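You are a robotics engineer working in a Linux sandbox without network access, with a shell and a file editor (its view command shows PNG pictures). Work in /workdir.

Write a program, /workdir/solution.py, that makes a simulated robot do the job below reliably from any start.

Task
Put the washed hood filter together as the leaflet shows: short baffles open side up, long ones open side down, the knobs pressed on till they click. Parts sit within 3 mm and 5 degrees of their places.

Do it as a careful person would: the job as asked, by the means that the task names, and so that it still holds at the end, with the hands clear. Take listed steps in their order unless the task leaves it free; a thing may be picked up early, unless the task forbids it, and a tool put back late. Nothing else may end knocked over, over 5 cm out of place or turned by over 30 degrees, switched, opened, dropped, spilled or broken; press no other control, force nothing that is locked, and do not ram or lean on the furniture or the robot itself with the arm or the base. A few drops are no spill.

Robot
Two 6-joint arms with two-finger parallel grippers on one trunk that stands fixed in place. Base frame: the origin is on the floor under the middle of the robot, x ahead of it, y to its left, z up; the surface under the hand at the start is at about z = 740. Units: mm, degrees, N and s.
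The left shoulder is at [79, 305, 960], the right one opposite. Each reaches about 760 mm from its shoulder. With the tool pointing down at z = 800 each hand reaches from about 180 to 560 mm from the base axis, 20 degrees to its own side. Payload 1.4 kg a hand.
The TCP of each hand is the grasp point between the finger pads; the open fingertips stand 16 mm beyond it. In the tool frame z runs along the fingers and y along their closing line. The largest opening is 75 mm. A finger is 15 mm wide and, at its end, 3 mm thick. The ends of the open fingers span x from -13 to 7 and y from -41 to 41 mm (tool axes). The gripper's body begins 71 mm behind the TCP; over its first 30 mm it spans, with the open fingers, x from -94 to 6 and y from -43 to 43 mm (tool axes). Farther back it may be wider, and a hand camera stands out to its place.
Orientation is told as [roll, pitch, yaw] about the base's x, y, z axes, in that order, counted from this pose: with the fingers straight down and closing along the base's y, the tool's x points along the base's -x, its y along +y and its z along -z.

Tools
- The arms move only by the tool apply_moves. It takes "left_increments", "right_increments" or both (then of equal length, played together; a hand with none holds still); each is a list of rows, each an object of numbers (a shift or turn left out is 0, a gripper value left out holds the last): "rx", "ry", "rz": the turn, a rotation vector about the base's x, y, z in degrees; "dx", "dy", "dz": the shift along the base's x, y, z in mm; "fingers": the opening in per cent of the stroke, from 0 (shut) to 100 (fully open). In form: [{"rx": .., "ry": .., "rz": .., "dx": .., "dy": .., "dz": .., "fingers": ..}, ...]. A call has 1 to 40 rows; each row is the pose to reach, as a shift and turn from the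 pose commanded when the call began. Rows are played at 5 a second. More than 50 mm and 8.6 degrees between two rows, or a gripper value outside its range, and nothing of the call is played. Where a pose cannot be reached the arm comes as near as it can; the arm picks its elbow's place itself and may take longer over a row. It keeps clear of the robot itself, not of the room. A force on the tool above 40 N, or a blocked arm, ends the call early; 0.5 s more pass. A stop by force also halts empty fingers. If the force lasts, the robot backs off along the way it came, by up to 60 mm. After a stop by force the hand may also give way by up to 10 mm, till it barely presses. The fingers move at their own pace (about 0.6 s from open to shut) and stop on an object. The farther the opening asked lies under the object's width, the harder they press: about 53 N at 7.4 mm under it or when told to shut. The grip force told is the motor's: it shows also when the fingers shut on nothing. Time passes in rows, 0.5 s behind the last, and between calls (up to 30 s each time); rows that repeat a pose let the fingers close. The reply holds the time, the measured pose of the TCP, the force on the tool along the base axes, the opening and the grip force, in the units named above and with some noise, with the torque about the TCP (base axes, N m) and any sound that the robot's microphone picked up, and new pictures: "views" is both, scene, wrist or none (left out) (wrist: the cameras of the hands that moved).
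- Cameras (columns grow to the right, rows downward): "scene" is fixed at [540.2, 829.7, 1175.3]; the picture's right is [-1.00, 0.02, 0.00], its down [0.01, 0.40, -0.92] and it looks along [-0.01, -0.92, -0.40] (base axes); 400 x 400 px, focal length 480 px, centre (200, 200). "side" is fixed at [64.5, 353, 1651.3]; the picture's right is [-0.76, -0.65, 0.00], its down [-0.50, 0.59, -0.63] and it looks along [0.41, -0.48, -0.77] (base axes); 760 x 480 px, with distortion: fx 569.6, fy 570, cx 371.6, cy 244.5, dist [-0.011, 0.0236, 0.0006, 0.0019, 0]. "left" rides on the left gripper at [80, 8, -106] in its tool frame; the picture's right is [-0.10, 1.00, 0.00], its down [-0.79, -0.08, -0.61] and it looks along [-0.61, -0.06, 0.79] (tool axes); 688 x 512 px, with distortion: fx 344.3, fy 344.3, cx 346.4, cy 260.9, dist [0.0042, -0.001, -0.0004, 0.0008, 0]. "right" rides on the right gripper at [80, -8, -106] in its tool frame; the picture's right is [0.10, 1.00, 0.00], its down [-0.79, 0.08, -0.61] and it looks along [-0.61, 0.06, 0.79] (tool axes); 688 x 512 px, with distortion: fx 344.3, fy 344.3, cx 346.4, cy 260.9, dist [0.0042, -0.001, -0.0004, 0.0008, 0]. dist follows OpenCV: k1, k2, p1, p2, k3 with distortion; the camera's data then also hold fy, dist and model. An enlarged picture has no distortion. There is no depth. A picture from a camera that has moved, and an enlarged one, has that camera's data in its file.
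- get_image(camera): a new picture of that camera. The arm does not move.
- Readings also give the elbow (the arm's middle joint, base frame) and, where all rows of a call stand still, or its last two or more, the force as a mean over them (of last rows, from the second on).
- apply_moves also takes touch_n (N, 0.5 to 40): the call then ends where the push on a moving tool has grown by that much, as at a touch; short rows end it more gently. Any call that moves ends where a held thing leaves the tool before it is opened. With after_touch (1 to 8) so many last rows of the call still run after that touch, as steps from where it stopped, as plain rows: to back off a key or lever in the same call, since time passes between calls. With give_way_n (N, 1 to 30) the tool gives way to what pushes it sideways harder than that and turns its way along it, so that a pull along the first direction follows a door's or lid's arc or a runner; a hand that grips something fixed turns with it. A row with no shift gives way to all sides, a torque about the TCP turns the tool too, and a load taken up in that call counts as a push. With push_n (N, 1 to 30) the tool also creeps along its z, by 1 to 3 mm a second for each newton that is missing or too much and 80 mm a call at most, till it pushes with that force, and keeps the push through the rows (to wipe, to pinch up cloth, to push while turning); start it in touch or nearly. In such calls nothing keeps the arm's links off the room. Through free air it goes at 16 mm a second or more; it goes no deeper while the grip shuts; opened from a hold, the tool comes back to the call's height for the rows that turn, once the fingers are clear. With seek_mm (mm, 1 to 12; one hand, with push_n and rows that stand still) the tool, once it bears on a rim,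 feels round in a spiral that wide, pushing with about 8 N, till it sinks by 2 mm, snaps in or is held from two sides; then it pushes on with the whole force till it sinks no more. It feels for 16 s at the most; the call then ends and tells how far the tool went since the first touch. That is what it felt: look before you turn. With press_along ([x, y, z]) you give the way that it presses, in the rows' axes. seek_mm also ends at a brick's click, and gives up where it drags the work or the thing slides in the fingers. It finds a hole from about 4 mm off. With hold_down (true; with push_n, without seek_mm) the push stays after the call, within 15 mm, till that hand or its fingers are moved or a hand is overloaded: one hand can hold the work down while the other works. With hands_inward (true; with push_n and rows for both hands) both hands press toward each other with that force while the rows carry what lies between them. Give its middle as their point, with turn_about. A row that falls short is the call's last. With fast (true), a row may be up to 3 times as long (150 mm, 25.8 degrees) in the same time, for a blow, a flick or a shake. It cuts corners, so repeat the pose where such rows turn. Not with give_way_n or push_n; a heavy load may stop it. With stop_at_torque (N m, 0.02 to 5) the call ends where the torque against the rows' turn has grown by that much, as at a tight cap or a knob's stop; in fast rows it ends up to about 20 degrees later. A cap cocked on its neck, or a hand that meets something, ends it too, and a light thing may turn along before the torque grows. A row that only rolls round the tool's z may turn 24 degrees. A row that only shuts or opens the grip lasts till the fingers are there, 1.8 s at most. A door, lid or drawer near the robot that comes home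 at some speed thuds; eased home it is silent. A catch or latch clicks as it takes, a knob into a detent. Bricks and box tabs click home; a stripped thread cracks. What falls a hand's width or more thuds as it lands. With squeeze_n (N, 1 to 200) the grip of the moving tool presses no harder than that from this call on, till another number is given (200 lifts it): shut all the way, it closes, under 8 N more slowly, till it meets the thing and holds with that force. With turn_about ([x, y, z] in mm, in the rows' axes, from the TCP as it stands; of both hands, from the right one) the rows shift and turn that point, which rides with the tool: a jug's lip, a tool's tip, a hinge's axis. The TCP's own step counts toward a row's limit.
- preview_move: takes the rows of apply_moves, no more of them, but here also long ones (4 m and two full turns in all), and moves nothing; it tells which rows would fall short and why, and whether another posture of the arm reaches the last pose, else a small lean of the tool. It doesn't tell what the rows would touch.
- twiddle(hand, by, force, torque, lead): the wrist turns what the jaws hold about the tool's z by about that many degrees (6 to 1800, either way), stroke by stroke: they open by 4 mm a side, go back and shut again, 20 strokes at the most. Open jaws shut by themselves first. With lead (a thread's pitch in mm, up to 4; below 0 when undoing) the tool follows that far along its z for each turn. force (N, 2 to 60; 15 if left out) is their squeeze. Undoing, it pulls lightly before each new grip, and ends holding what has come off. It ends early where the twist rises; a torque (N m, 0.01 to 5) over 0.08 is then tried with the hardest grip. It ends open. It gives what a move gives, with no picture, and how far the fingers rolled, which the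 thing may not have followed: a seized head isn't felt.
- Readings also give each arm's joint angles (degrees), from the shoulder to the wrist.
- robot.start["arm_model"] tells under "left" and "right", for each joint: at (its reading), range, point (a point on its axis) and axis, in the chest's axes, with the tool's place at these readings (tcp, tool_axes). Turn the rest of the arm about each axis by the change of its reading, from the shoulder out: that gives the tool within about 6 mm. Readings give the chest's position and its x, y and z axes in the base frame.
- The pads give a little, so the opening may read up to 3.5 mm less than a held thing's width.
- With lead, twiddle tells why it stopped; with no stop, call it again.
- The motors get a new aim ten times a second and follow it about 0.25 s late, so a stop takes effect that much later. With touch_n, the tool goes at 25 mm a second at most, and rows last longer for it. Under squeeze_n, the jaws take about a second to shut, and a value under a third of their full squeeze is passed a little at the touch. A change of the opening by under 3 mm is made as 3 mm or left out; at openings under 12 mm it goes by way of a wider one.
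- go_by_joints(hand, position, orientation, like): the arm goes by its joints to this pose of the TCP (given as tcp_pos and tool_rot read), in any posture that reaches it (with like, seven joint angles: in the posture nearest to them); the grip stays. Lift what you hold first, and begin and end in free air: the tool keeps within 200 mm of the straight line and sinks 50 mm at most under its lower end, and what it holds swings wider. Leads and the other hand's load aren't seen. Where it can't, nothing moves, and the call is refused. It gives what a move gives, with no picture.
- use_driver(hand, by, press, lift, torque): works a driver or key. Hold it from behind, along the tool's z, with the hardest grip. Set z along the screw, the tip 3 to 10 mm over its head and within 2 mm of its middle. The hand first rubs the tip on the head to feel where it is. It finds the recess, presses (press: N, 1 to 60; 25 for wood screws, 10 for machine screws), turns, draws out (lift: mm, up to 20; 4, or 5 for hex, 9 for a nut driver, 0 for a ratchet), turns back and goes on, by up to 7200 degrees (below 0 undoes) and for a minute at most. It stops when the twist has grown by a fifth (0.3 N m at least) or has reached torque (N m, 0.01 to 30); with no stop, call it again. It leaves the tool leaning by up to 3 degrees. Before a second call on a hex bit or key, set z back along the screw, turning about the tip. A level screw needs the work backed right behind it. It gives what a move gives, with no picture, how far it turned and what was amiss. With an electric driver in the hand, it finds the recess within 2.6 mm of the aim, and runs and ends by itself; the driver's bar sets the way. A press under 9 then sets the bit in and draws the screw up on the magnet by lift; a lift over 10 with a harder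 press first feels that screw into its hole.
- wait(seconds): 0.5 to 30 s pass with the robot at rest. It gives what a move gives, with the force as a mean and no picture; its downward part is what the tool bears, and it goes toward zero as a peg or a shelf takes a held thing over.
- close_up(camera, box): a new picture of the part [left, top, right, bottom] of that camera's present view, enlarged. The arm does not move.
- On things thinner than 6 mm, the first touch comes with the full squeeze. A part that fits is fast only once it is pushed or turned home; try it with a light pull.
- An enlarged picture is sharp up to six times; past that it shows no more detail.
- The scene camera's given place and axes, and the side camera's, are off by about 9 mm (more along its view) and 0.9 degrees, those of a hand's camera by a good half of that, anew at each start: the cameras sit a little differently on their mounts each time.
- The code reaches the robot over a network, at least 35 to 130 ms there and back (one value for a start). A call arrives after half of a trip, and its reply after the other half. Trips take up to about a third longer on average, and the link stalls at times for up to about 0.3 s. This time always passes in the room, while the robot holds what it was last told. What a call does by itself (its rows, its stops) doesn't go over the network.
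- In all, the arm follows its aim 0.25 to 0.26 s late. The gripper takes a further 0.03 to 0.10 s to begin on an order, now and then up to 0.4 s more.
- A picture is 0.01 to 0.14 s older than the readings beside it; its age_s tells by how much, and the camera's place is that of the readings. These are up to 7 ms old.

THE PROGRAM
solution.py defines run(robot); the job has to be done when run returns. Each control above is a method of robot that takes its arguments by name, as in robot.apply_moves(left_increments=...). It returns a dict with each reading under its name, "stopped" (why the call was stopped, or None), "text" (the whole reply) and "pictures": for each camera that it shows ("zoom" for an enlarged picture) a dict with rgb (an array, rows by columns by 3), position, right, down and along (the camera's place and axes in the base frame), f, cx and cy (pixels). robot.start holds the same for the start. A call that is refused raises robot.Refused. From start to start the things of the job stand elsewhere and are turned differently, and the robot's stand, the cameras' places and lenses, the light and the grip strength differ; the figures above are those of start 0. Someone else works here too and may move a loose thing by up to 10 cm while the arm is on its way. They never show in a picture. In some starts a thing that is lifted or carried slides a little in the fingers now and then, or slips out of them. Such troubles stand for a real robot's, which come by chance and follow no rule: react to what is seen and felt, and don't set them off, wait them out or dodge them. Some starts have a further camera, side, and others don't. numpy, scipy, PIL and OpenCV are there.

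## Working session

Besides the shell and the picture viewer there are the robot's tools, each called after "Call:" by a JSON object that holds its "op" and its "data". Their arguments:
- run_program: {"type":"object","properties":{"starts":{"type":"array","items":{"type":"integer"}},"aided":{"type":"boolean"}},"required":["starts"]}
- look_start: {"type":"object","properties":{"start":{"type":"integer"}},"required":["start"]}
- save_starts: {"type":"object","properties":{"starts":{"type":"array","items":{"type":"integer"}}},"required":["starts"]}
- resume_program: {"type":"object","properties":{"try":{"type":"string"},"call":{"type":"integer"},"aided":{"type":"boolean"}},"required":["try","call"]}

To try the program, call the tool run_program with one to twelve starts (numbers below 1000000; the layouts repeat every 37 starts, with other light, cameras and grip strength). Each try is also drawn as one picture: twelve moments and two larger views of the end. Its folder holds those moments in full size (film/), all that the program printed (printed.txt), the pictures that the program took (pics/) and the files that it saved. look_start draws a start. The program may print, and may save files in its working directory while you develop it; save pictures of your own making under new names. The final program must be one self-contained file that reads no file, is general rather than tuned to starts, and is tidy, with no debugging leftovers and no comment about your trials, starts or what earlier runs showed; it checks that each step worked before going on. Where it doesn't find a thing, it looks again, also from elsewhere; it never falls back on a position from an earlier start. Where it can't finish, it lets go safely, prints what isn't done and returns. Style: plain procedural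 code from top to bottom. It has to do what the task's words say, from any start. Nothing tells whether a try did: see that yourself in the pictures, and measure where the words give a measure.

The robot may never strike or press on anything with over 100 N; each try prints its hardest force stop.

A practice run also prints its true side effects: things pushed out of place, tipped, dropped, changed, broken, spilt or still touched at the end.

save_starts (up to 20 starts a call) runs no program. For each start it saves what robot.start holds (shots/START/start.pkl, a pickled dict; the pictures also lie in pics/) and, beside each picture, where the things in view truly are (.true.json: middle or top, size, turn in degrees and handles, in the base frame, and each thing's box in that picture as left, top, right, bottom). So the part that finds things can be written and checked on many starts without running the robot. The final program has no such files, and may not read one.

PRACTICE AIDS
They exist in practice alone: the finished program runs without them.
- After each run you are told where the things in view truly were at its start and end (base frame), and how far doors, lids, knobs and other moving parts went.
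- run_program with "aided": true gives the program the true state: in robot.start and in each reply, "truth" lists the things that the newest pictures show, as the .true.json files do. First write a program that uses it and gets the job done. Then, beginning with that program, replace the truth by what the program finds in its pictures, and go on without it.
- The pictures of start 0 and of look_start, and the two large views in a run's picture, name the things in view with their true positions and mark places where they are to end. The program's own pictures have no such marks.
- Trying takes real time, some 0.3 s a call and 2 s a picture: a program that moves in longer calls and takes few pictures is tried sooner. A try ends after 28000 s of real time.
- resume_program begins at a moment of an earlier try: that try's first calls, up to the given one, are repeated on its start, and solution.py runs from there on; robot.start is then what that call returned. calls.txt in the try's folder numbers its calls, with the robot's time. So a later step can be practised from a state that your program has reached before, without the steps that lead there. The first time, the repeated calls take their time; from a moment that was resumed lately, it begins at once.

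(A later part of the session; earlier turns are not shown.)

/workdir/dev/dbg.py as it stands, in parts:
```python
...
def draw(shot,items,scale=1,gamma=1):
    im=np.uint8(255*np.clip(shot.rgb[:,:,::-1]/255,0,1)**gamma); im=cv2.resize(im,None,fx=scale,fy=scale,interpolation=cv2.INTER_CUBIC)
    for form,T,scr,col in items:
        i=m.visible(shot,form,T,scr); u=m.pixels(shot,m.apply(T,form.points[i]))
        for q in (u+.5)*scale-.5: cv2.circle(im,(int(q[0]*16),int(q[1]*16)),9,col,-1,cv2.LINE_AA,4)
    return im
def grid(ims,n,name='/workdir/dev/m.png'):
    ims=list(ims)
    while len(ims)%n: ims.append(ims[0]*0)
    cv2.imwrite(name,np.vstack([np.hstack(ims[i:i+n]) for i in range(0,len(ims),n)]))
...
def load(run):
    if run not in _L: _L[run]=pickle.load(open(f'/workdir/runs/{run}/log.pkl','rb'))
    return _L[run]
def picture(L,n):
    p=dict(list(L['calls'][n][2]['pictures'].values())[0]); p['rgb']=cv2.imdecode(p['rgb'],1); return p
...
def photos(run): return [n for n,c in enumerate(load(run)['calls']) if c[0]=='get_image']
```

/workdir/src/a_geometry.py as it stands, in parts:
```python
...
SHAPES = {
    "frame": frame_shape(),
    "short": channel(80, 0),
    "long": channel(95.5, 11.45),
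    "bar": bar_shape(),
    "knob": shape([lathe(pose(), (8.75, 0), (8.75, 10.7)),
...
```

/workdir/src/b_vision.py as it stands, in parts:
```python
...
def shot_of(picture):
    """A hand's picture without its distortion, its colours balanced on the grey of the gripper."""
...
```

Call:
{"op": "run_program", "data": {"starts": [0,1,5,7,8,9,11,14], "aided": true}}

```text
start 0: the program ran to its end; ended at 926 s after 751 calls; force stops 1, the hardest at 40 N; side effects: filter bar1 is still touched; picture: runs/013_start0/film.png
truly, at the start (base frame, mm): filter frame middle [577.0, -62.0, 763.0], turned -90.0 degrees; short baffle middle [380.0, 278.0, 750.0], turned 2.0 degrees; short baffle middle [443.0, 284.0, 750.0], turned 0.0 degrees; short baffle middle [506.0, 281.0, 750.0], turned 2.0 degrees; short baffle middle [569.0, 287.0, 750.0], turned 0.0 degrees; short baffle middle [632.0, 284.0, 750.0], turned 2.0 degrees; long baffle middle [448.0, -390.0, 750.0], turned -13.0 degrees; long baffle middle [510.0, -400.0, 750.0], turned -11.0 degrees; long baffle middle [571.0, -417.0, 750.0], turned -13.0 degrees; long baffle middle [634.0, -426.0, 750.0], turned -11.0 degrees; clamp bar middle [356.0, -54.0, 762.0], turned -85.0 degrees; clamp bar middle [404.0, -50.0, 762.0], turned -85.0 degrees; black snap knob middle [404.0, -296.0, 754.0], turned -102.0 degrees; black snap knob middle [392.0, -349.0, 754.0], turned -102.0 degrees; black snap knob middle [381.0, -402.0, 754.0], turned -102.0 degrees; black snap knob middle [370.0, -454.0, 754.0], turned -102.0 degrees
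truly, at the end (base frame, mm): filter frame middle [554.0, -22.0, 763.0], turned -89.0 degrees; short baffle middle [557.0, -126.0, 754.0], turned -88.0 degrees; short baffle middle [556.0, -74.0, 754.0], turned 91.0 degrees; short baffle middle [555.0, -23.0, 754.0], turned 91.0 degrees; short baffle middle [552.0, 30.0, 754.0], turned 92.0 degrees; short baffle middle [550.0, 82.0, 754.0], turned 92.0 degrees; long baffle middle [553.0, 56.0, 760.0], turned 91.0 degrees; long baffle middle [553.0, 4.0, 760.0], turned 91.0 degrees; long baffle middle [555.0, -47.0, 760.0], turned -89.0 degrees; long baffle middle [557.0, -100.0, 760.0], turned 91.0 degrees; clamp bar middle [642.0, -20.0, 785.0], turned -88.0 degrees; clamp bar middle [492.0, -25.0, 789.0], turned -89.0 degrees; black snap knob middle [404.0, -296.0, 754.0], turned -102.0 degrees; black snap knob middle [392.0, -349.0, 754.0], turned -102.0 degrees; black snap knob middle [381.0, -402.0, 754.0], turned -102.0 degrees; black snap knob middle [370.0, -454.0, 754.0], turned -102.0 degrees
ap.py", line 27, in g
    r=f(*a,**k)
  File "solution.py", line 1113, in line_up
    shots = [photo(job, eye) for eye in eyes]
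             ~~~~~^^^^^^^^^^
  File "/workdir/dev/wrap.py", line 27, in g
    r=f(*a,**k)
  File "solution.py", line 581, in photo
    shot = shot_of(listen(job, job.robot.get_image(camera=hand))["pictures"][hand])
                               ~~~~~~~~~~~~~~~~~~~^^^^^^^^^^^^^
  File "/workdir/dev/wrap.py", line 12, in f
    if s.n>s.log.get('cap',750): raise SystemError('call cap')
                                 ^^^^^^^^^^^^^^^^^^^^^^^^^^^^^
SystemError: call cap

res ++++++++++ calls 751 real 2139 in calls 1898 cpu 180

start 1: the program ran to its end; ended at 270 s after 151 calls; force stops 0; side effects: none; picture: runs/013_start1/film.png
truly, at the start (base frame, mm): filter frame middle [614.0, -60.0, 763.0], turned -90.0 degrees; short baffle middle [424.0, 283.0, 750.0], turned -2.0 degrees; short baffle middle [487.0, 283.0, 750.0], turned -4.0 degrees; short baffle middle [550.0, 275.0, 750.0], turned -2.0 degrees; short baffle middle [613.0, 276.0, 750.0], turned -4.0 degrees; short baffle middle [675.0, 268.0, 750.0], turned -2.0 degrees; long baffle middle [488.0, -382.0, 750.0], turned -2.0 degrees; long baffle middle [551.0, -379.0, 750.0], turned 0.0 degrees; long baffle middle [614.0, -384.0, 750.0], turned -2.0 degrees; long baffle middle [677.0, -381.0, 750.0], turned 0.0 degrees; clamp bar middle [405.0, -47.0, 762.0], turned -92.0 degrees; clamp bar middle [453.0, -49.0, 762.0], turned -92.0 degrees; black snap knob middle [427.0, -298.0, 754.0], turned -91.0 degrees; black snap knob middle [426.0, -352.0, 754.0], turned -91.0 degrees; black snap knob middle [425.0, -406.0, 754.0], turned -91.0 degrees; black snap knob middle [424.0, -460.0, 754.0], turned -91.0 degrees
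truly, at the end (base frame, mm): filter frame middle [614.0, -60.0, 763.0], turned -90.0 degrees; short baffle middle [615.0, -163.0, 754.0], turned -90.0 degrees; short baffle middle [614.0, -112.0, 754.0], turned -90.0 degrees; short baffle middle [614.0, -60.0, 754.0], turned -90.0 degrees; short baffle middle [573.0, 279.0, 750.0], turned -4.0 degrees; short baffle middle [676.0, 268.0, 750.0], turned -2.0 degrees; long baffle middle [488.0, -382.0, 750.0], turned -2.0 degrees; long baffle middle [551.0, -379.0, 750.0], turned 0.0 degrees; long baffle middle [614.0, -384.0, 750.0], turned -2.0 degrees; long baffle middle [677.0, -381.0, 750.0], turned 0.0 degrees; clamp bar middle [405.0, -47.0, 762.0], turned -92.0 degrees; clamp bar middle [453.0, -49.0, 762.0], turned -92.0 degrees; black snap knob middle [427.0, -298.0, 754.0], turned -91.0 degrees; black snap knob middle [426.0, -352.0, 754.0], turned -91.0 degrees; black snap knob middle [425.0, -406.0, 754.0], turned -91.0 degrees; black snap knob middle [424.0, -460.0, 754.0], turned -91.0 degrees
Not done: a part (short) could not be put in its place; the steps after it are left undone.
res +++- calls 151 real 544 in calls 403 cpu 72

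start 5: the program ran to its end; ended at 304 s after 168 calls; force stops 0; side effects: none; picture: runs/013_start5/film.png
truly, at the start (base frame, mm): filter frame middle [598.0, 8.0, 763.0], turned -89.0 degrees; short baffle middle [445.0, 352.0, 750.0], turned 1.0 degrees; short baffle middle [508.0, 357.0, 750.0], turned -1.0 degrees; short baffle middle [571.0, 353.0, 750.0], turned 1.0 degrees; short baffle middle [634.0, 358.0, 750.0], turned -1.0 degrees; short baffle middle [697.0, 354.0, 750.0], turned 1.0 degrees; long baffle middle [446.0, -359.0, 750.0], turned -16.0 degrees; long baffle middle [508.0, -371.0, 750.0], turned -14.0 degrees; long baffle middle [568.0, -391.0, 750.0], turned -16.0 degrees; long baffle middle [630.0, -403.0, 750.0], turned -14.0 degrees; clamp bar middle [364.0, 35.0, 762.0], turned -84.0 degrees; clamp bar middle [412.0, 40.0, 762.0], turned -84.0 degrees; black snap knob middle [407.0, -262.0, 754.0], turned -105.0 degrees; black snap knob middle [393.0, -314.0, 754.0], turned -105.0 degrees; black snap knob middle [379.0, -366.0, 754.0], turned -105.0 degrees; black snap knob middle [365.0, -419.0, 754.0], turned -105.0 degrees
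truly, at the end (base frame, mm): filter frame middle [598.0, 8.0, 763.0], turned -89.0 degrees; short baffle middle [600.0, -96.0, 754.0], turned -89.0 degrees; short baffle middle [598.0, -44.0, 754.0], turned -89.0 degrees; short baffle middle [597.0, 8.0, 754.0], turned -89.0 degrees; short baffle middle [598.0, 60.0, 754.0], turned -89.0 degrees; short baffle middle [632.0, 354.0, 761.0], turned 1.0 degrees; long baffle middle [446.0, -359.0, 750.0], turned -16.0 degrees; long baffle middle [508.0, -371.0, 750.0], turned -14.0 degrees; long baffle middle [568.0, -391.0, 750.0], turned -16.0 degrees; long baffle middle [630.0, -403.0, 750.0], turned -14.0 degrees; clamp bar middle [364.0, 35.0, 762.0], turned -84.0 degrees; clamp bar middle [412.0, 40.0, 762.0], turned -84.0 degrees; black snap knob middle [407.0, -262.0, 754.0], turned -105.0 degrees; black snap knob middle [393.0, -314.0, 754.0], turned -105.0 degrees; black snap knob middle [379.0, -366.0, 754.0], turned -105.0 degrees; black snap knob middle [365.0, -419.0, 754.0], turned -105.0 degrees
Not done: a part (short) could not be put in its place; the steps after it are left undone.
res ++++- calls 168 real 585 in calls 464 cpu 76

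start 7: the program ran to its end; ended at 910 s after 733 calls; force stops 0; side effects: none; picture: runs/013_start7/film.png
truly, at the start (base frame, mm): filter frame middle [592.0, 51.0, 763.0], turned -101.0 degrees; short baffle middle [386.0, 398.0, 750.0], turned 6.0 degrees; short baffle middle [448.0, 407.0, 750.0], turned 4.0 degrees; short baffle middle [511.0, 409.0, 750.0], turned 6.0 degrees; short baffle middle [574.0, 418.0, 750.0], turned 4.0 degrees; short baffle middle [637.0, 420.0, 750.0], turned 6.0 degrees; long baffle middle [433.0, -319.0, 750.0], turned 2.0 degrees; long baffle middle [495.0, -311.0, 750.0], turned 4.0 degrees; long baffle middle [558.0, -312.0, 750.0], turned 2.0 degrees; long baffle middle [621.0, -304.0, 750.0], turned 4.0 degrees; clamp bar middle [350.0, 39.0, 762.0], turned -88.0 degrees; clamp bar middle [398.0, 41.0, 762.0], turned -88.0 degrees; black snap knob middle [365.0, -240.0, 754.0], turned -87.0 degrees; black snap knob middle [368.0, -293.0, 754.0], turned -87.0 degrees; black snap knob middle [371.0, -347.0, 754.0], turned -87.0 degrees; black snap knob middle [374.0, -401.0, 754.0], turned -87.0 degrees
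truly, at the end (base frame, mm): filter frame middle [594.0, 51.0, 763.0], turned -101.0 degrees; short baffle middle [574.0, -50.0, 754.0], turned -101.0 degrees; short baffle middle [583.0, 0.0, 754.0], turned -101.0 degrees; short baffle middle [593.0, 51.0, 754.0], turned -101.0 degrees; short baffle middle [603.0, 102.0, 754.0], turned -101.0 degrees; short baffle middle [613.0, 153.0, 754.0], turned -101.0 degrees; long baffle middle [609.0, 128.0, 760.0], turned 79.0 degrees; long baffle middle [598.0, 76.0, 760.0], turned 79.0 degrees; long baffle middle [588.0, 26.0, 760.0], turned 79.0 degrees; long baffle middle [579.0, -25.0, 760.0], turned 79.0 degrees; clamp bar middle [681.0, 34.0, 785.0], turned -101.0 degrees; clamp bar middle [507.0, 68.0, 785.0], turned -101.0 degrees; black snap knob middle [728.0, 162.0, 751.0], turned -98.0 degrees; black snap knob middle [368.0, -293.0, 754.0], turned -87.0 degrees; black snap knob middle [371.0, -347.0, 754.0], turned -87.0 degrees; black snap knob middle [374.0, -401.0, 754.0], turned -87.0 degrees
Not done: a part (knob) could not be put in its place; the steps after it are left undone.
res +++++++++++- calls 733 real 2006 in calls 1812 cpu 134

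start 8: the program ran to its end; ended at 766 s after 555 calls; force stops 0; side effects: none; picture: runs/013_start8/film.png
truly, at the start (base frame, mm): filter frame middle [570.0, 47.0, 763.0], turned -89.0 degrees; short baffle middle [362.0, 387.0, 750.0], turned -3.0 degrees; short baffle middle [425.0, 387.0, 750.0], turned -5.0 degrees; short baffle middle [487.0, 379.0, 750.0], turned -3.0 degrees; short baffle middle [550.0, 379.0, 750.0], turned -5.0 degrees; short baffle middle [613.0, 371.0, 750.0], turned -3.0 degrees; long baffle middle [435.0, -305.0, 750.0], turned -7.0 degrees; long baffle middle [498.0, -308.0, 750.0], turned -5.0 degrees; long baffle middle [560.0, -319.0, 750.0], turned -7.0 degrees; long baffle middle [623.0, -322.0, 750.0], turned -5.0 degrees; clamp bar middle [357.0, 33.0, 762.0], turned -90.0 degrees; clamp bar middle [405.0, 33.0, 762.0], turned -90.0 degrees; black snap knob middle [381.0, -216.0, 754.0], turned -96.0 degrees; black snap knob middle [375.0, -270.0, 754.0], turned -96.0 degrees; black snap knob middle [369.0, -323.0, 754.0], turned -96.0 degrees; black snap knob middle [363.0, -377.0, 754.0], turned -96.0 degrees
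truly, at the end (base frame, mm): filter frame middle [570.0, 47.0, 763.0], turned -89.0 degrees; short baffle middle [571.0, -57.0, 754.0], turned -89.0 degrees; short baffle middle [570.0, -5.0, 754.0], turned -89.0 degrees; short baffle middle [569.0, 47.0, 754.0], turned -89.0 degrees; short baffle middle [570.0, 99.0, 754.0], turned -89.0 degrees; short baffle middle [568.0, 150.0, 754.0], turned -89.0 degrees; long baffle middle [569.0, 125.0, 760.0], turned -89.0 degrees; long baffle middle [571.0, 73.0, 760.0], turned -89.0 degrees; long baffle middle [570.0, 21.0, 760.0], turned -89.0 degrees; long baffle middle [571.0, -31.0, 760.0], turned -89.0 degrees; clamp bar middle [659.0, 49.0, 785.0], turned -89.0 degrees; clamp bar middle [482.0, 46.0, 785.0], turned -89.0 degrees; black snap knob middle [484.0, -86.0, 784.0], turned -81.0 degrees; black snap knob middle [661.0, -84.0, 784.0], turned -21.0 degrees; black snap knob middle [480.0, 178.0, 784.0], turned 10.0 degrees; black snap knob middle [657.0, 180.0, 784.0], turned -4.0 degrees
The filter is assembled.
res +++++++++++++++ calls 555 real 1597 in calls 1410 cpu 125

start 9: the program ran to its end; ended at 785 s after 582 calls; force stops 0; side effects: none; picture: runs/013_start9/film.png
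truly, at the start (base frame, mm): filter frame middle [564.0, 42.0, 763.0], turned -90.0 degrees; short baffle middle [485.0, 417.0, 750.0], turned -3.0 degrees; short baffle middle [548.0, 417.0, 750.0], turned -5.0 degrees; short baffle middle [611.0, 408.0, 750.0], turned -3.0 degrees; short baffle middle [674.0, 408.0, 750.0], turned -5.0 degrees; short baffle middle [737.0, 400.0, 750.0], turned -3.0 degrees; long baffle middle [461.0, -301.0, 750.0], turned -13.0 degrees; long baffle middle [524.0, -310.0, 750.0], turned -11.0 degrees; long baffle middle [585.0, -327.0, 750.0], turned -13.0 degrees; long baffle middle [647.0, -335.0, 750.0], turned -11.0 degrees; clamp bar middle [350.0, 74.0, 762.0], turned -91.0 degrees; clamp bar middle [398.0, 73.0, 762.0], turned -91.0 degrees; black snap knob middle [417.0, -207.0, 754.0], turned -102.0 degrees; black snap knob middle [406.0, -260.0, 754.0], turned -102.0 degrees; black snap knob middle [395.0, -313.0, 754.0], turned -102.0 degrees; black snap knob middle [384.0, -365.0, 754.0], turned -102.0 degrees
truly, at the end (base frame, mm): filter frame middle [565.0, 42.0, 763.0], turned -90.0 degrees; short baffle middle [565.0, -61.0, 754.0], turned -90.0 degrees; short baffle middle [565.0, -10.0, 754.0], turned -90.0 degrees; short baffle middle [564.0, 42.0, 754.0], turned -90.0 degrees; short baffle middle [564.0, 94.0, 754.0], turned -90.0 degrees; short baffle middle [564.0, 146.0, 754.0], turned -89.0 degrees; long baffle middle [564.0, 119.0, 760.0], turned -90.0 degrees; long baffle middle [565.0, 69.0, 760.0], turned -90.0 degrees; long baffle middle [565.0, 15.0, 760.0], turned -90.0 degrees; long baffle middle [566.0, -35.0, 760.0], turned -90.0 degrees; clamp bar middle [653.0, 43.0, 785.0], turned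 -90.0 degrees; clamp bar middle [477.0, 42.0, 785.0], turned -90.0 degrees; black snap knob middle [417.0, -207.0, 754.0], turned -102.0 degrees; black snap knob middle [406.0, -260.0, 754.0], turned -102.0 degrees; black snap knob middle [395.0, -313.0, 754.0], turned -102.0 degrees; black snap knob middle [731.0, 192.0, 750.0], turned -32.0 degrees
Not done: a part (knob) could not be put in its place; the steps after it are left undone.
res +++++++++++- calls 582 real 1606 in calls 1407 cpu 134

start 11: the program ran to its end; ended at 142 s after 41 calls; force stops 0; side effects: none; picture: runs/013_start11/film.png
truly, at the start (base frame, mm): filter frame middle [604.0, 31.0, 763.0], turned -86.0 degrees; short baffle middle [370.0, 383.0, 750.0], turned 0.0 degrees; short baffle middle [433.0, 386.0, 750.0], turned -2.0 degrees; short baffle middle [496.0, 380.0, 750.0], turned 0.0 degrees; short baffle middle [559.0, 383.0, 750.0], turned -2.0 degrees; short baffle middle [622.0, 377.0, 750.0], turned 0.0 degrees; long baffle middle [461.0, -280.0, 750.0], turned 2.0 degrees; long baffle middle [524.0, -272.0, 750.0], turned 4.0 degrees; long baffle middle [587.0, -272.0, 750.0], turned 2.0 degrees; long baffle middle [649.0, -264.0, 750.0], turned 4.0 degrees; clamp bar middle [340.0, 47.0, 762.0], turned -89.0 degrees; clamp bar middle [388.0, 48.0, 762.0], turned -89.0 degrees; black snap knob middle [393.0, -201.0, 754.0], turned -87.0 degrees; black snap knob middle [396.0, -255.0, 754.0], turned -87.0 degrees; black snap knob middle [400.0, -309.0, 754.0], turned -87.0 degrees; black snap knob middle [403.0, -362.0, 754.0], turned -87.0 degrees
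truly, at the end (base frame, mm): filter frame middle [604.0, 31.0, 763.0], turned -86.0 degrees; short baffle middle [370.0, 383.0, 750.0], turned 0.0 degrees; short baffle middle [433.0, 386.0, 750.0], turned -2.0 degrees; short baffle middle [496.0, 380.0, 750.0], turned 0.0 degrees; short baffle middle [559.0, 383.0, 750.0], turned -2.0 degrees; short baffle middle [622.0, 377.0, 750.0], turned 0.0 degrees; long baffle middle [461.0, -280.0, 750.0], turned 2.0 degrees; long baffle middle [524.0, -272.0, 750.0], turned 4.0 degrees; long baffle middle [587.0, -272.0, 750.0], turned 2.0 degrees; long baffle middle [649.0, -264.0, 750.0], turned 4.0 degrees; clamp bar middle [340.0, 47.0, 762.0], turned -89.0 degrees; clamp bar middle [388.0, 48.0, 762.0], turned -89.0 degrees; black snap knob middle [393.0, -201.0, 754.0], turned -87.0 degrees; black snap knob middle [396.0, -255.0, 754.0], turned -87.0 degrees; black snap knob middle [400.0, -309.0, 754.0], turned -87.0 degrees; black snap knob middle [403.0, -362.0, 754.0], turned -87.0 degrees
x(alike or [frame.pose[:3, 3]], key=lambda p: p[0]) + (30, 0, 0)):
                          ~~~~~~^^^^^^^^^^^^^^^^^^^^^^^^^^^^^^^^^^^^^^^^^^^^^^^^^^^^^^^^^^^^^^^^^^^^^^^^^^^^^^^^
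  File "/workdir/dev/wrap.py", line 27, in g
    r=f(*a,**k)
  File "solution.py", line 1322, in search
    r=_search(job,thing,near,*a); job.views=-999
  File "solution.py", line 1014, in search
    shot = look_at(job, hand, point)
  File "solution.py", line 1327, in look_at
    if job.views>7: raise SystemError('search too long')
                    ^^^^^^^^^^^^^^^^^^^^^^^^^^^^^^^^^^^^
SystemError: search too long

res  calls 41 real 320 in calls 177 cpu 82

start 14: the program ran to its end; ended at 311 s after 170 calls; force stops 0; side effects: none; picture: runs/013_start14/film.png
truly, at the start (base frame, mm): filter frame middle [623.0, 96.0, 763.0], turned -89.0 degrees; short baffle middle [423.0, 432.0, 750.0], turned 12.0 degrees; short baffle middle [484.0, 448.0, 750.0], turned 10.0 degrees; short baffle middle [547.0, 456.0, 750.0], turned 12.0 degrees; short baffle middle [608.0, 472.0, 750.0], turned 10.0 degrees; short baffle middle [670.0, 480.0, 750.0], turned 12.0 degrees; long baffle middle [504.0, -270.0, 750.0], turned 2.0 degrees; long baffle middle [567.0, -263.0, 750.0], turned 4.0 degrees; long baffle middle [630.0, -264.0, 750.0], turned 2.0 degrees; long baffle middle [692.0, -257.0, 750.0], turned 4.0 degrees; clamp bar middle [394.0, 121.0, 762.0], turned -88.0 degrees; clamp bar middle [442.0, 123.0, 762.0], turned -88.0 degrees; black snap knob middle [437.0, -191.0, 754.0], turned -87.0 degrees; black snap knob middle [439.0, -245.0, 754.0], turned -87.0 degrees; black snap knob middle [442.0, -299.0, 754.0], turned -87.0 degrees; black snap knob middle [445.0, -353.0, 754.0], turned -87.0 degrees
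truly, at the end (base frame, mm): filter frame middle [618.0, 95.0, 763.0], turned -89.0 degrees; short baffle middle [620.0, -10.0, 754.0], turned -89.0 degrees; short baffle middle [619.0, 42.0, 754.0], turned -89.0 degrees; short baffle middle [617.0, 95.0, 754.0], turned -89.0 degrees; short baffle middle [617.0, 146.0, 754.0], turned -89.0 degrees; short baffle middle [592.0, 464.0, 761.0], turned 13.0 degrees; long baffle middle [504.0, -270.0, 750.0], turned 2.0 degrees; long baffle middle [567.0, -263.0, 750.0], turned 4.0 degrees; long baffle middle [630.0, -264.0, 750.0], turned 2.0 degrees; long baffle middle [692.0, -257.0, 750.0], turned 4.0 degrees; clamp bar middle [394.0, 121.0, 762.0], turned -88.0 degrees; clamp bar middle [442.0, 123.0, 762.0], turned -88.0 degrees; black snap knob middle [437.0, -191.0, 754.0], turned -87.0 degrees; black snap knob middle [439.0, -245.0, 754.0], turned -87.0 degrees; black snap knob middle [442.0, -299.0, 754.0], turned -87.0 degrees; black snap knob middle [445.0, -353.0, 754.0], turned -87.0 degrees
Not done: a part (short) could not be put in its place; the steps after it are left undone.
res ++++- calls 170 real 606 in calls 479 cpu 76
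```

```bash
cd /workdir; for s in 1 5 14; do echo "== $s"; awk '/drag /{p=1} p' runs/013_start$s/trace.txt | awk '/FILL short/{n++} {a[NR]=$0} END{for(i=1;i<=NR;i++) print a[i]}' | grep -E "drag|bear|SEARCH|FOUND|pick|NO" | cut -c1-170 | tail -26; done
```

```text
== 1
 134  drag left short2 at [608.9 284.9 744. ] by [-39.9   2.4  -0. ] price 6.2
 144     bear [-0.  0. -0.] [ 3.4 -0.2  1.1] F=[9.5, -0.3, -1.5]
 145     bear [-0.  0. -0.] [2.1 0.4 0.1] F=[9.5, 0.4, -0.6]
 146     bear [-0.  0. -0.] [3.5 1.3 0.6] F=[3.5, -0.8, 2.5]
 147     bear [0 0 0] [-0.1  1.9 -0.2] F=[-5.3, 0.2, 0.8]
 148  SEARCH short2 near [570.  288.1 744. ]
 150   FOUND True [ 683.2  278.2  747.4 -125.9  126.8   -0.1]
== 5
 120     bear [-0.  0. -0.] [ 9.2 -1.3  4.2] F=[8.6, -0.5, 0.2]
 121     bear [-0.  0. -0.] [11.  -0.7  5.1] F=[9.0, 1.7, -0.1]
 122     bear [-2.  0. -0.] [ 9.4 -0.7  4.4] F=[3.2, 1.1, 1.1]
 123     bear [-2.  0. -0.] [ 9.6 -0.3  3.7] F=[7.3, 0.7, 0.7]
 124     bear [-2.  0. -0.] [10.  -0.5  3.2] F=[4.5, 0.3, 2.1]
 125     bear [-4.  0. -0.] [ 9.2 -0.1  3.1] F=[4.9, 0.1, 3.6]
 126     bear [-6.  0. -0.] [ 0.3  0.2 -2.1] F=[3.8, -0.5, 3.3]
 127     bear [0 0 0] [ 1.3 -1.1  0.4] F=[-3.4, -0.9, 2.2]
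 128  SEARCH short1 near [567.2 365.3 744. ]
 130   FOUND True [567.1 364.4 744.6   0.9  -0.8 -90.7]
 130  pick left short1 at [567.1 364.4 744.6] up=1.00 g=[ 30.2 -16.2  21.2] z=[-4.7  0.  -8.8] price 1.7
 138   picked True w=0.7
 147  drag left short2 at [700.5 360.3 743.9] by [-130.    -3.2   -0. ] price 11.3
 154     bear [-0. -0. -0.] [6.5 0.1 1.5] F=[5.7, 0.0, -0.5]
 155     bear [-0. -0. -0.] [8.6 0.4 4.1] F=[9.5, 0.4, -1.6]
 156     bear [-0. -0. -0.] [10.   0.6  5.5] F=[3.9, -0.4, 1.4]
 157     bear [-2. -0. -0.] [10.6  1.2  6.4] F=[4.2, -0.3, 0.7]
 158     bear [-4.  -0.1 -0. ] [9.6 0.6 6.8] F=[6.0, 1.2, 0.5]
 159     bear [-4.  -0.1 -0. ] [ 1.   0.8 -4.4] F=[1.4, -0.6, 2.3]
 160     bear [-4.  -0.1 -0. ] [ 1.9  0.3 -4.2] F=[5.4, 0.1, 0.6]
 161     bear [-4.  -0.1 -0. ] [ 1.8  0.7 -4.4] F=[2.4, -0.4, 0.9]
 162     bear [-4.  -0.1 -0. ] [ 0.7  1.6 -4.3] F=[2.7, -0.4, 1.9]
 163     bear [-4.  -0.1 -0. ] [ 0.9  1.  -4.3] F=[5.1, 1.5, -2.0]
 164     bear [0 0 0] [ 0.4  0.7 -0.1] F=[-3.4, -1.2, 2.7]
 165  SEARCH short2 near [570.2 358.6 743.6]
 167   FOUND True [644.9 359.8 761.   71.4 -70.5 -67.8]
== 14
 118     bear [-0. -0. -0.] [ 7.8 -0.2  8. ] F=[-1.4, -1.7, 1.4]
 119     bear [-0. -0. -0.] [ 7.7 -0.4  8. ] F=[1.4, -0.4, 0.1]
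 120     bear [-2.  -0.4 -0. ] [7.3 0.3 7.5] F=[4.4, 1.9, 1.6]
 121     bear [-3.9 -0.8 -0. ] [6.7 0.1 6.9] F=[4.9, 1.7, 2.0]
 122     bear [-5.9 -1.1 -0. ] [5.3 0.4 6.7] F=[1.4, 0.7, 1.4]
 123     bear [0 0 0] [ 0.4 -1.2  1.5] F=[-3.6, -1.8, -0.7]
 124  SEARCH short3 near [550.3 476.  743.9]
 126   FOUND True [554.3 475.  744.    1.2  -1.1 -79.1]
 126  pick left short3 at [554.3 475.  744. ] up=1.00 g=[ 28.8 -16.2  21.3] z=[-3.4  0.  -9.4] price 1.2
 136   picked True w=0.9
 143     bear [ 0.   0.  -2.5] [-0.3  0.6 -1.3] F=[-5.4, 1.0, 2.8]
 144     bear [0 0 0] [0.1 0.2 0.7] F=[-5.4, 1.3, 1.1]
 147  drag left short2 at [649.6 491.7 744. ] by [-126.8  -28.8   -0. ] price 7.0
 156     bear [-0. -0. -0.] [5.9 1.6 0.1] F=[4.6, 1.0, 0.3]
 157     bear [-0. -0. -0.] [8.2 2.4 2.8] F=[3.8, 2.5, 0.1]
 158     bear [-0. -0. -0.] [8.2 2.8 4.8] F=[9.6, 2.6, -2.1]
 159     bear [-0. -0. -0.] [10.3  4.2  5.9] F=[4.9, 1.3, -1.4]
 160     bear [-2.  -0.4 -0. ] [10.7  4.3  5.6] F=[-1.3, -1.1, 2.0]
 161     bear [-3.9 -0.9 -0. ] [7.9 3.9 5.4] F=[3.4, 0.0, 0.7]
 162     bear [-3.9 -0.9 -0. ] [ 0.5  1.5 -4.1] F=[1.7, -0.5, 2.6]
 163     bear [-3.9 -0.9 -0. ] [ 1.3  1.6 -4.1] F=[3.4, 0.5, 1.8]
 164     bear [-3.9 -0.9 -0. ] [ 2.   1.7 -4. ] F=[7.4, 2.3, -1.0]
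 165     bear [-3.9 -0.9 -0. ] [ 0.8  0.8 -4. ] F=[4.2, 0.5, 0.4]
 166     bear [0 0 0] [-0.1  0.4  0.7] F=[1.4, 0.6, 0.5]
 167  SEARCH short2 near [521.3 463.9 743.8]
 169   FOUND True [577.5 477.4 762.3  76.9 -60.4 -58.2]
```

```bash
cd /workdir/dev; cat > pv.py <<'E'
from dbg import *
import sys
run=sys.argv[1]; L=load(run); ims=[]
P=photos(run)
for n in map(int,sys.argv[2:]):
    n=min(P,key=lambda p:abs(p-n)); shot=m.shot_of(picture(L,n))
    im=draw(shot,[(m.SHAPES[u['kind']],u['T'],u['scr'],(0,255,0) if u['ok'] else (0,0,255)) for u in L['tracks'] if u['call']==n and u['score']>0],1,.85)[::-1,::-1].copy()
    cv2.putText(im,f"{run} {n}",(5,18),0,.6,(0,255,255),2); ims.append(im)
grid(ims,2)
E
python pv.py 013_start5 147 152 167 130; cd ..; grep -E "drag|SEARCH|FOUND" runs/011_start5/trace.txt | head
```

```text
   0  SEARCH frame0 near [550  40]
   2   FOUND True [606.9  10.1 744.    0.    0.    0.1]
 108  drag left short1 at [639.5 360.7 743.9] by [-70.    0.7  -0. ] price 6.1
 118  SEARCH short1 near [571.8 359.6 743.8]
 120   FOUND True [572.6 359.8 745.5   0.5   0.2 -91.1]
 138  drag left short3 at [702.8 357.6 744. ] by [-130.    -2.6   -0. ] price 13.0
 149  SEARCH short3 near [574.5 355.1 743.8]
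 151   FOUND True [576.  352.8 745.4   0.4  -0.2 -89.6]
 151  drag left short3 at [576.  352.8 745.4] by [-40.   -0.3  -0. ] price 5.2
 158  SEARCH short3 near [536.4 352.7 744.5]
```

View /workdir/dev/m.png

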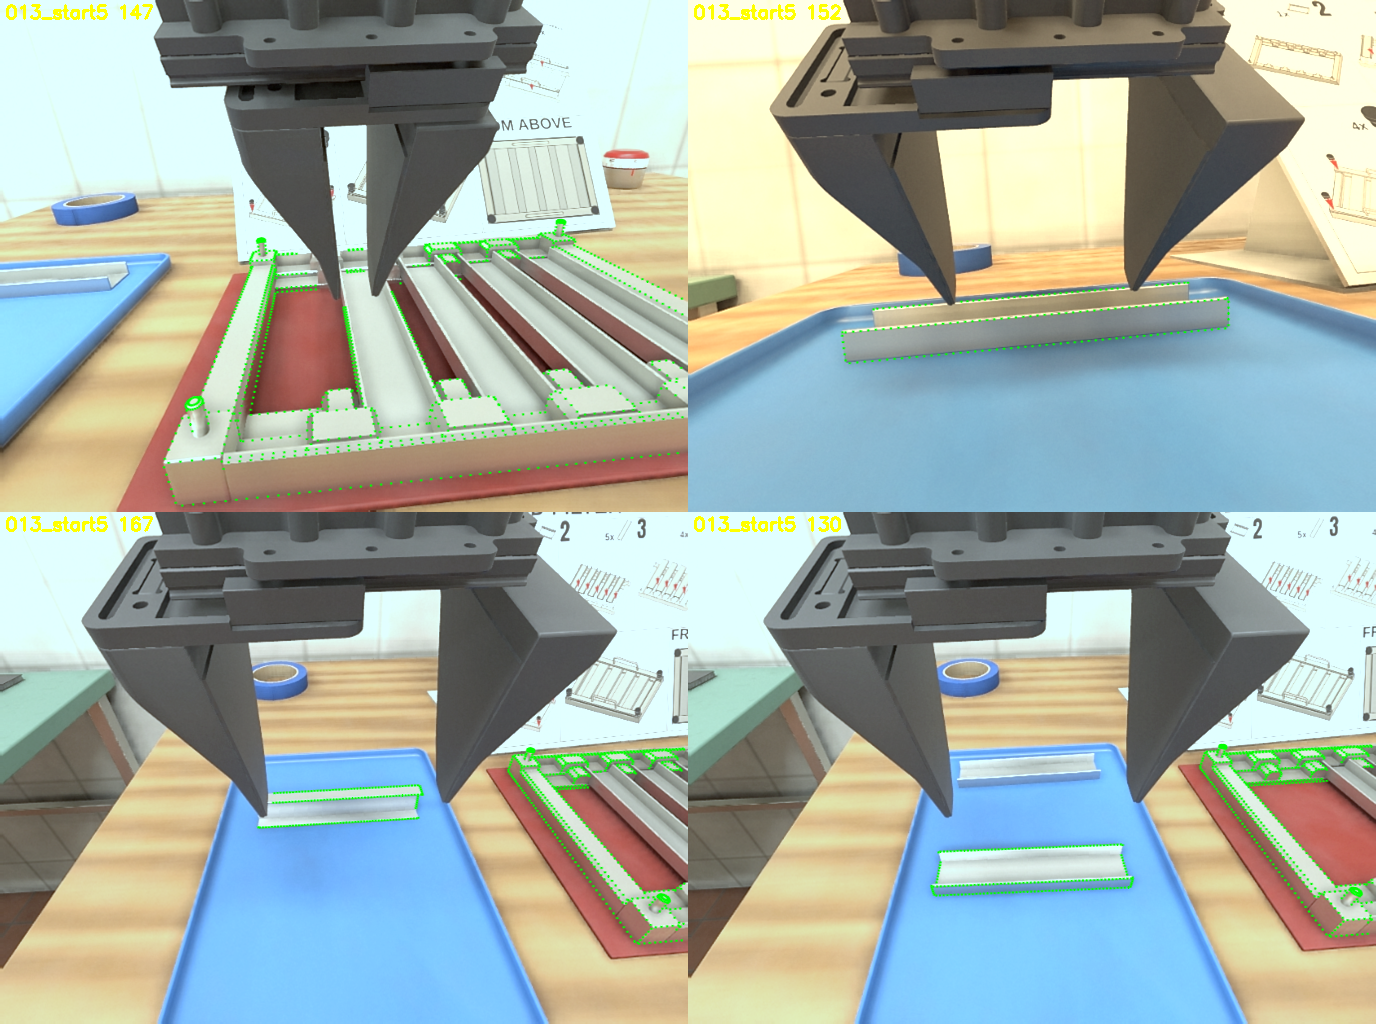

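```bash
cd /workdir; grep -A22 "drag left frame" runs/013_start14/trace.txt | grep -v "#" | cut -c1-150; for s in 7 9; do echo "== $s"; awk '/FILL knob/{p=1} p' runs/013_start$s/trace.txt | grep -v "settle" | grep -v "frame0 ok" | cut -c1-150 | head -62; done
```

```text
  26  drag left frame0 at [611.2 106.8 743.4] by [-20.   -0.6   0.1] price 0.9
  32     settle n=3 [-0.5  0.1 -1.1]
  34     settle n=1 [-0.3  1.1  0.2]
  35     bear [-0. -0.  0.] [14.4 -0.  -1.9] F=[6.9, -1.9, -0.8]
  36     bear [-2.  -0.1  0. ] [18.6 -0.5 -2.4] F=[6.9, -1.3, -0.3]
  37     bear [-4.  -0.1  0. ] [19.2 -1.2 -2.1] F=[12.2, -2.3, -1.8]
  38     bear [-6.  -0.2  0. ] [18.5 -1.9 -2.2] F=[11.2, -1.3, -0.2]
  39     bear [-8.  -0.2  0. ] [17.6 -2.5 -2.8] F=[-0.7, 5.1, 1.2]
  40     bear [-10.   -0.3   0.1] [16.6 -3.7 -2.4] F=[10.9, 1.2, 3.1]
  41     bear [-12.   -0.3   0.1] [14.6 -4.9 -2.5] F=[10.2, 2.1, 2.7]
  42     bear [-14.   -0.4   0.1] [13.6 -6.  -2.7] F=[9.6, 3.0, 3.1]
  43     bear [-16.   -0.4   0.1] [12.3 -6.8 -2.8] F=[12.3, 0.5, 3.8]
  44     bear [0 0 0] [5.4 2.4 0.1] F=[-9.5, 3.5, 1.3]
  45  SEARCH frame0 near [600.1 109.  743.6]
  47   FOUND True [606.2 107.3 744.1  -0.3   0.4   2.3]
  47 FILL short [   0.  -104.1    3.5] t=124
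  47  pick left short1 at [405.5 440.8 744.1] up=1.00 g=[ 32.1 -16.2  20.4] z=[-6.4  0.  -7.7] price 1.8
  50     settle n=1 [-0.4 -0.1  0.4]
== 7
 388 FILL knob [ 88.7 132.2  28.2] t=591
 388  pick left knob13 at [ 361.2 -232.6  744.1] up=1.00 g=[-2.6  4.6 18.6] z=[ 3.8 -6.5 -6.6] price 2.3
 390      #261 l knob13 ok 0.77 [-2.1  0.3  0.7 -0.1  0.1 -0.1]
 392      #263 l knob13 ok 0.71 [-1.2  0.8  0.6 -0.4 -0.2 -0. ]
 394   picked True w=20.3
 394  put_in knob13 to [ 88.7 132.2  28.2] final=True
 396      #265 l knob13* ok 0.67 [ 0.1  0.   0.5  1.8  0.5 -0. ]
 399      #267 l knob13* ok 0.66 [ 0.1 -0.3 -0.1  0.5  0.5 -0. ]
 399    lined True [ 0.   0.3  1.5  0.4  0.6 -0. ] sd [0.4 0.7 0.2 0.6 0.7 0. ]
 404     bear [ 0  0 -4] [-0.3 -0.3 -0.4] F=[3.2, -0.9, 4.1]
 405     bear [ 0  0 -8] [-0.6  0.7 -2.3] F=[0.6, 1.6, 11.7]
 406     bear [0 0 0] [ 0.9 -0.6  3.2] F=[-6.2, 0.5, -1.5]
 406    pressed False [ 0.4  0.2 10.2] F=[-6.2, 0.5, -1.5]
 408      #269 l knob13* ok 0.67 [-0.   0.  -0.   0.6  0.1 -0. ]
 411      #271 l knob13* ok 0.68 [-0.   0.1  0.   0.1  0.  -0. ]
 411    lined True [ 0.2  0.3  2.3 -0.  -0.2  0.1] sd [0.4 0.6 0.2 0.6 0.7 0.1]
 414     bear [ 0  0 -4] [-0.   0.3 -1.5] F=[3.2, 1.1, 5.2]
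 415     bear [ 0  0 -8] [-0.4  0.8 -1.5] F=[4.1, 1.1, 9.0]
 416     bear [0 0 0] [ 1.3 -0.8  3.4] F=[2.6, -0.3, 0.1]
 416    pressed False [ 4.1 -1.7 10.8] F=[2.6, -0.3, 0.1]
 418      #273 l knob13* ok 0.71 [-0.1  0.2  0.   0.2  0.1 -0. ]
 421      #275 l knob13* ok 0.68 [-0.1  0.3  0.   0.  -0.  -0. ]
 424      #277 l knob13* ok 0.70 [-0.1  0.1 -0.  -0.   0.  -0. ]
 424    lined True [-0.1 -0.4  2.7  0.1  0.1 -0.1] sd [0.4 0.5 0.2 0.4 0.6 0.1]
 428     bear [ 0  0 -4] [-1.  -1.7 -1.8] F=[-12.5, 1.6, 7.8]
 429     bear [ 0  0 -8] [ 0.2  0.1 -0.7] F=[1.2, 1.2, 10.0]
 430     bear [0 0 0] [ 0.5 -1.   3.1] F=[-3.6, 1.0, 0.5]
 430    pressed False [-0.3 -3.   8.5] F=[-3.6, 1.0, 0.5]
 432      #279 l knob13* ok 0.68 [ 0.  -0.1 -0.  -0.1  0.1 -0. ]
 435      #281 l knob13* ok 0.69 [-0.   0.  -0.   0.1  0.1 -0. ]
 437      #283 l knob13* ok 0.69 [ 0.  -0.  -0.   0.1  0.  -0. ]
 440      #285 l knob13* ok 0.69 [-0.1  0.1  0.   0.   0.1 -0. ]
 443      #287 l knob13* ok 0.69 [-0.   0.1  0.   0.1 -0.1 -0. ]
 446      #289 l knob13* ok 0.71 [-0.1  0.2  0.  -0.  -0.1 -0. ]
 446    lined True [-0.6  0.   0.   0.1  0.  -0.1] sd [0.3 0.4 0.2 0.3 0.5 0.1]
 451     bear [ 0  0 -4] [ 0.9  1.1 -0.6] F=[-1.6, 0.4, 5.6]
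 452     bear [ 0  0 -8] [-0.6 -1.6 -2.3] F=[-9.8, 2.6, 11.6]
 453     bear [0 0 0] [1.1 0.1 3.6] F=[-5.3, 0.4, 0.3]
 453    pressed False [ 3.9 -0.1 10.5] F=[-5.3, 0.4, 0.3]
 455      #291 l knob13* ok 0.71 [-0.1  0.1  0.  -0.2  0.3 -0. ]
 458      #293 l knob13* ok 0.72 [-0.1  0.1  0.  -0.2  0.1 -0. ]
 458    lined True [-0.3 -1.   2.  -0.3 -0.1  0. ] sd [0.3 0.4 0.2 0.5 0.7 0.1]
 462     bear [ 0  0 -4] [ 0.5  0.1 -1.3] F=[4.3, 0.1, 5.9]
 463     bear [ 0  0 -8] [-0.2  1.2 -2. ] F=[-1.5, 1.6, 10.6]
 464     bear [0 0 0] [ 1.3 -0.7  3.4] F=[3.1, 0.0, 0.2]
 464    pressed False [ 4.9 -1.9 10.1] F=[3.1, 0.0, 0.2]
 466      #295 l knob13* ok 0.72 [-0.1  0.1  0.  -0.   0.1 -0. ]
 469      #297 l knob13* ok 0.70 [-0.  -0.  -0.   0.2  0.1 -0. ]
 472      #299 l knob13* ok 0.71 [ 0.  -0.1 -0.  -0.1 -0.1 -0. ]
 472    lined True [-0.7  0.3 -0.1 -0.1  0.3 -0.3] sd [0.3 0.4 0.2 0.4 0.6 0.1]
 477     bear [ 0  0 -4] [ 1.2  1.4 -0.6] F=[6.4, -0.3, 3.7]
 478     bear [ 0  0 -8] [-0.1  0.8 -2. ] F=[-4.1, 1.8, 10.6]
 479     bear [0 0 0] [ 1.1 -0.7  2.6] F=[-9.9, 1.4, 2.1]
 479    pressed False [4.9 3.1 9.5] F=[-9.9, 1.4, 2.1]
 481      #301 l knob13* ok 0.70 [-0.  -0.1 -0.   0.1  0.3 -0. ]
 484      #303 l knob13* ok 0.71 [-0.   0.2  0.1 -0.2 -0.2 -0. ]
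 486      #305 l knob13* ok 0.73 [-0.   0.1  0.  -0.1 -0.1 -0. ]
 489      #307 l knob13* ok 0.73 [-0.   0.1  0.  -0.1  0.  -0. ]
 492      #309 l knob13* ok 0.72 [ 0.  -0.1 -0.   0.   0.  -0. ]
 492    lined True [ 0.4  0.2 -0.2 -0.2 -0.   0.2] sd [0.3 0.4 0.2 0.3 0.5 0.1]
 497     bear [ 0  0 -4] [-0.5  0.4 -1. ] F=[-2.3, -0.3, 4.9]
 498     bear [ 0  0 -8] [-0.3  0.8 -2.1] F=[-5.6, -0.1, 11.1]
== 9
 459 FILL knob [ 88.7 132.2  28.2] t=654
 459  pick right knob15 at [ 379.  -369.2  743.9] up=1.00 g=[-2.3  0.6 20.6] z=[ 3.3 -0.9 -9.4] price 3.4
 462      #287 r knob15 ok 0.77 [1.1 0.6 0.4 0.1 0.4 0. ]
 464      #289 r knob15 ok 0.78 [-0.1  0.3  0.1 -0.1  0.4 -0. ]
 466   picked True w=20.5
 466  put_by knob15 to [-216.4  -27.6   -1.6] final=False
 468      #291 r knob15* ok 0.76 [ 0.2 -0.   2.3  0.   0.9  0. ]
 470     bear [ 0.   0.  -2.5] [-0.2 -0.3 -0.4] F=[-1.3, -0.6, 3.1]
 471     bear [0 0 0] [-0.1  0.6  0.3] F=[-2.4, -2.4, 0.9]
 471    lowered True [1.1 0.  2.2] F=[-2.4, -2.4, 0.9]
 474      #293 r knob15 ok 0.80 [ 2.1 -0.3  0.6  0.6  0.7 -0. ]
 474   put [-214.8  -25.7   -1.3   -0.3   -0.2   58.4] lost=False holder=None
 474  pick left knob15 at [350.2  12.1 744.2] up=1.00 g=[ 1.1  4.2 19.5] z=[-1.6 -5.9 -7.9] price 1.1
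 477      #295 l knob15 ok 0.77 [-1.9  2.7 -0.9  0.6 -0.1  0. ]
 481      #297 l knob15 ok 0.75 [ 0.9  0.2  1.1 -0.  -0.  -0. ]
 483   picked True w=20.5
 483  put_in knob15 to [ 88.7 132.2  28.2] final=True
 485      #299 l knob15* ok 0.72 [ 0.3  2.5  1.8 -1.3  1.2  0. ]
 488      #301 l knob15* ok 0.71 [ 0.5  1.6  0.7 -0.2  0.1  0. ]
 491      #303 l knob15* ok 0.70 [ 0.4  1.2  0.5 -0.1 -0.2  0. ]
 491    lined True [-0.3 -0.7  1.9  0.1 -0.1 -0. ] sd [0.3 0.6 0.3 0.4 0.5 0.1]
 496     bear [ 0  0 -4] [-0.7 -0.  -0.6] F=[-12.9, 2.6, 5.8]
 497     bear [ 0  0 -8] [-0.   0.7 -0.6] F=[3.3, -0.3, 10.1]
 498     bear [0 0 0] [ 0.8 -0.7  2. ] F=[4.7, -0.4, 2.5]
 498    pressed False [ 0.4 -1.  10.8] F=[4.7, -0.4, 2.5]
 500      #305 l knob15* ok 0.73 [ 0.4  1.   0.4 -0.  -0.   0. ]
 503      #307 l knob15* ok 0.71 [ 0.2  0.8  0.3  0.2 -0.2  0. ]
 503    lined True [-0.7 -0.4  2.5 -0.  -0.2 -0. ] sd [0.3 0.5 0.3 0.4 0.6 0.1]
 508     bear [ 0  0 -4] [-0.8 -1.4 -1.1] F=[-7.7, 2.5, 5.1]
 509     bear [ 0  0 -8] [-0.6 -0.6 -1.1] F=[-10.2, 4.0, 8.4]
 510     bear [0 0 0] [-0.9 -0.2 -0.4] F=[10.4, -1.9, -0.1]
 510    pressed False [-2.1 -2.3  7.3] F=[10.4, -1.9, -0.1]
 512      #309 l knob15* ok 0.71 [ 0.2  0.7  0.2  0.2 -0.1  0. ]
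 515      #311 l knob15* ok 0.72 [ 0.2  0.5  0.2  0.  -0.1  0. ]
 518      #313 l knob15* ok 0.68 [ 0.1  0.4  0.2  0.1 -0.1  0. ]
 518    lined True [-0.6 -0.9  0.4 -0.3  0.1 -0.1] sd [0.2 0.4 0.2 0.3 0.5 0.1]
 522     bear [ 0  0 -4] [-0.7 -0.8 -0.9] F=[1.1, -0.4, 5.5]
 523     bear [ 0  0 -8] [-0.7 -0.8 -0.7] F=[2.6, -0.5, 9.7]
 524     bear [0 0 0] [0.9 0.7 1.7] F=[-10.4, 2.1, 0.7]
 524    pressed False [-0.8 -1.1  8.8] F=[-10.4, 2.1, 0.7]
 526      #315 l knob15* ok 0.70 [0.1 0.4 0.1 0.2 0.  0. ]
 529      #317 l knob15* ok 0.69 [0.1 0.4 0.1 0.1 0.  0. ]
 532      #319 l knob15* ok 0.71 [ 0.1  0.4  0.1 -0.   0.1  0. ]
 535      #321 l knob15* ok 0.70 [ 0.1  0.3  0.1 -0.  -0.1  0. ]
 535    lined True [ 0.3  0.5  0.3  0.2 -0.1  0. ] sd [0.2 0.4 0.2 0.3 0.4 0.1]
 540     bear [ 0  0 -4] [ 0.5 -0.6 -0. ] F=[5.4, -0.5, 4.0]
 541     bear [ 0  0 -8] [-0.2 -0.4 -1.8] F=[-8.4, 2.8, 9.0]
 542     bear [0 0 0] [ 4.6 -0.9  7.3] F=[-11.5, 3.1, 0.0]
 542    pressed False [ 8.4 -2.5 15.9] F=[-11.5, 3.1, 0.0]
 544      #323 l knob15* ok 0.70 [ 0.1  0.3  0.1  0.1 -0.1  0. ]
 547      #325 l knob15* ok 0.71 [0.  0.2 0.  0.1 0.  0. ]
 547    lined True [-0.1  0.2  1.8 -0.   0.1 -0.1] sd [0.2 0.4 0.2 0.4 0.6 0.1]
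 551     bear [ 0  0 -4] [-0.  -0.3 -1. ] F=[-8.2, 2.8, 4.8]
 552     bear [ 0  0 -8] [-0.1 -0.2 -0.9] F=[1.9, -0.6, 10.1]
 553     bear [0 0 0] [1.1 0.7 2.8] F=[8.4, -2.3, 0.0]
 553    pressed False [ 6.  -1.3 11.5] F=[8.4, -2.3, 0.0]
 555      #327 l knob15* ok 0.72 [ 0.1  0.3  0.1  0.1 -0.   0. ]
 558      #329 l knob15* ok 0.70 [0.  0.1 0.  0.1 0.1 0. ]
 558    lined True [-0.1  0.4  2.3 -0.2  0.1 -0.1] sd [0.2 0.4 0.2 0.4 0.6 0.1]
 562     bear [ 0  0 -4] [ 0.3  0.1 -0.1] F=[7.6, -1.0, 5.7]
 563     bear [ 0  0 -8] [-0.4 -0.2 -1.8] F=[-0.5, -1.2, 9.1]
 564     bear [0 0 0] [ 1.1 -0.   1.9] F=[-9.0, 1.9, 0.3]
```

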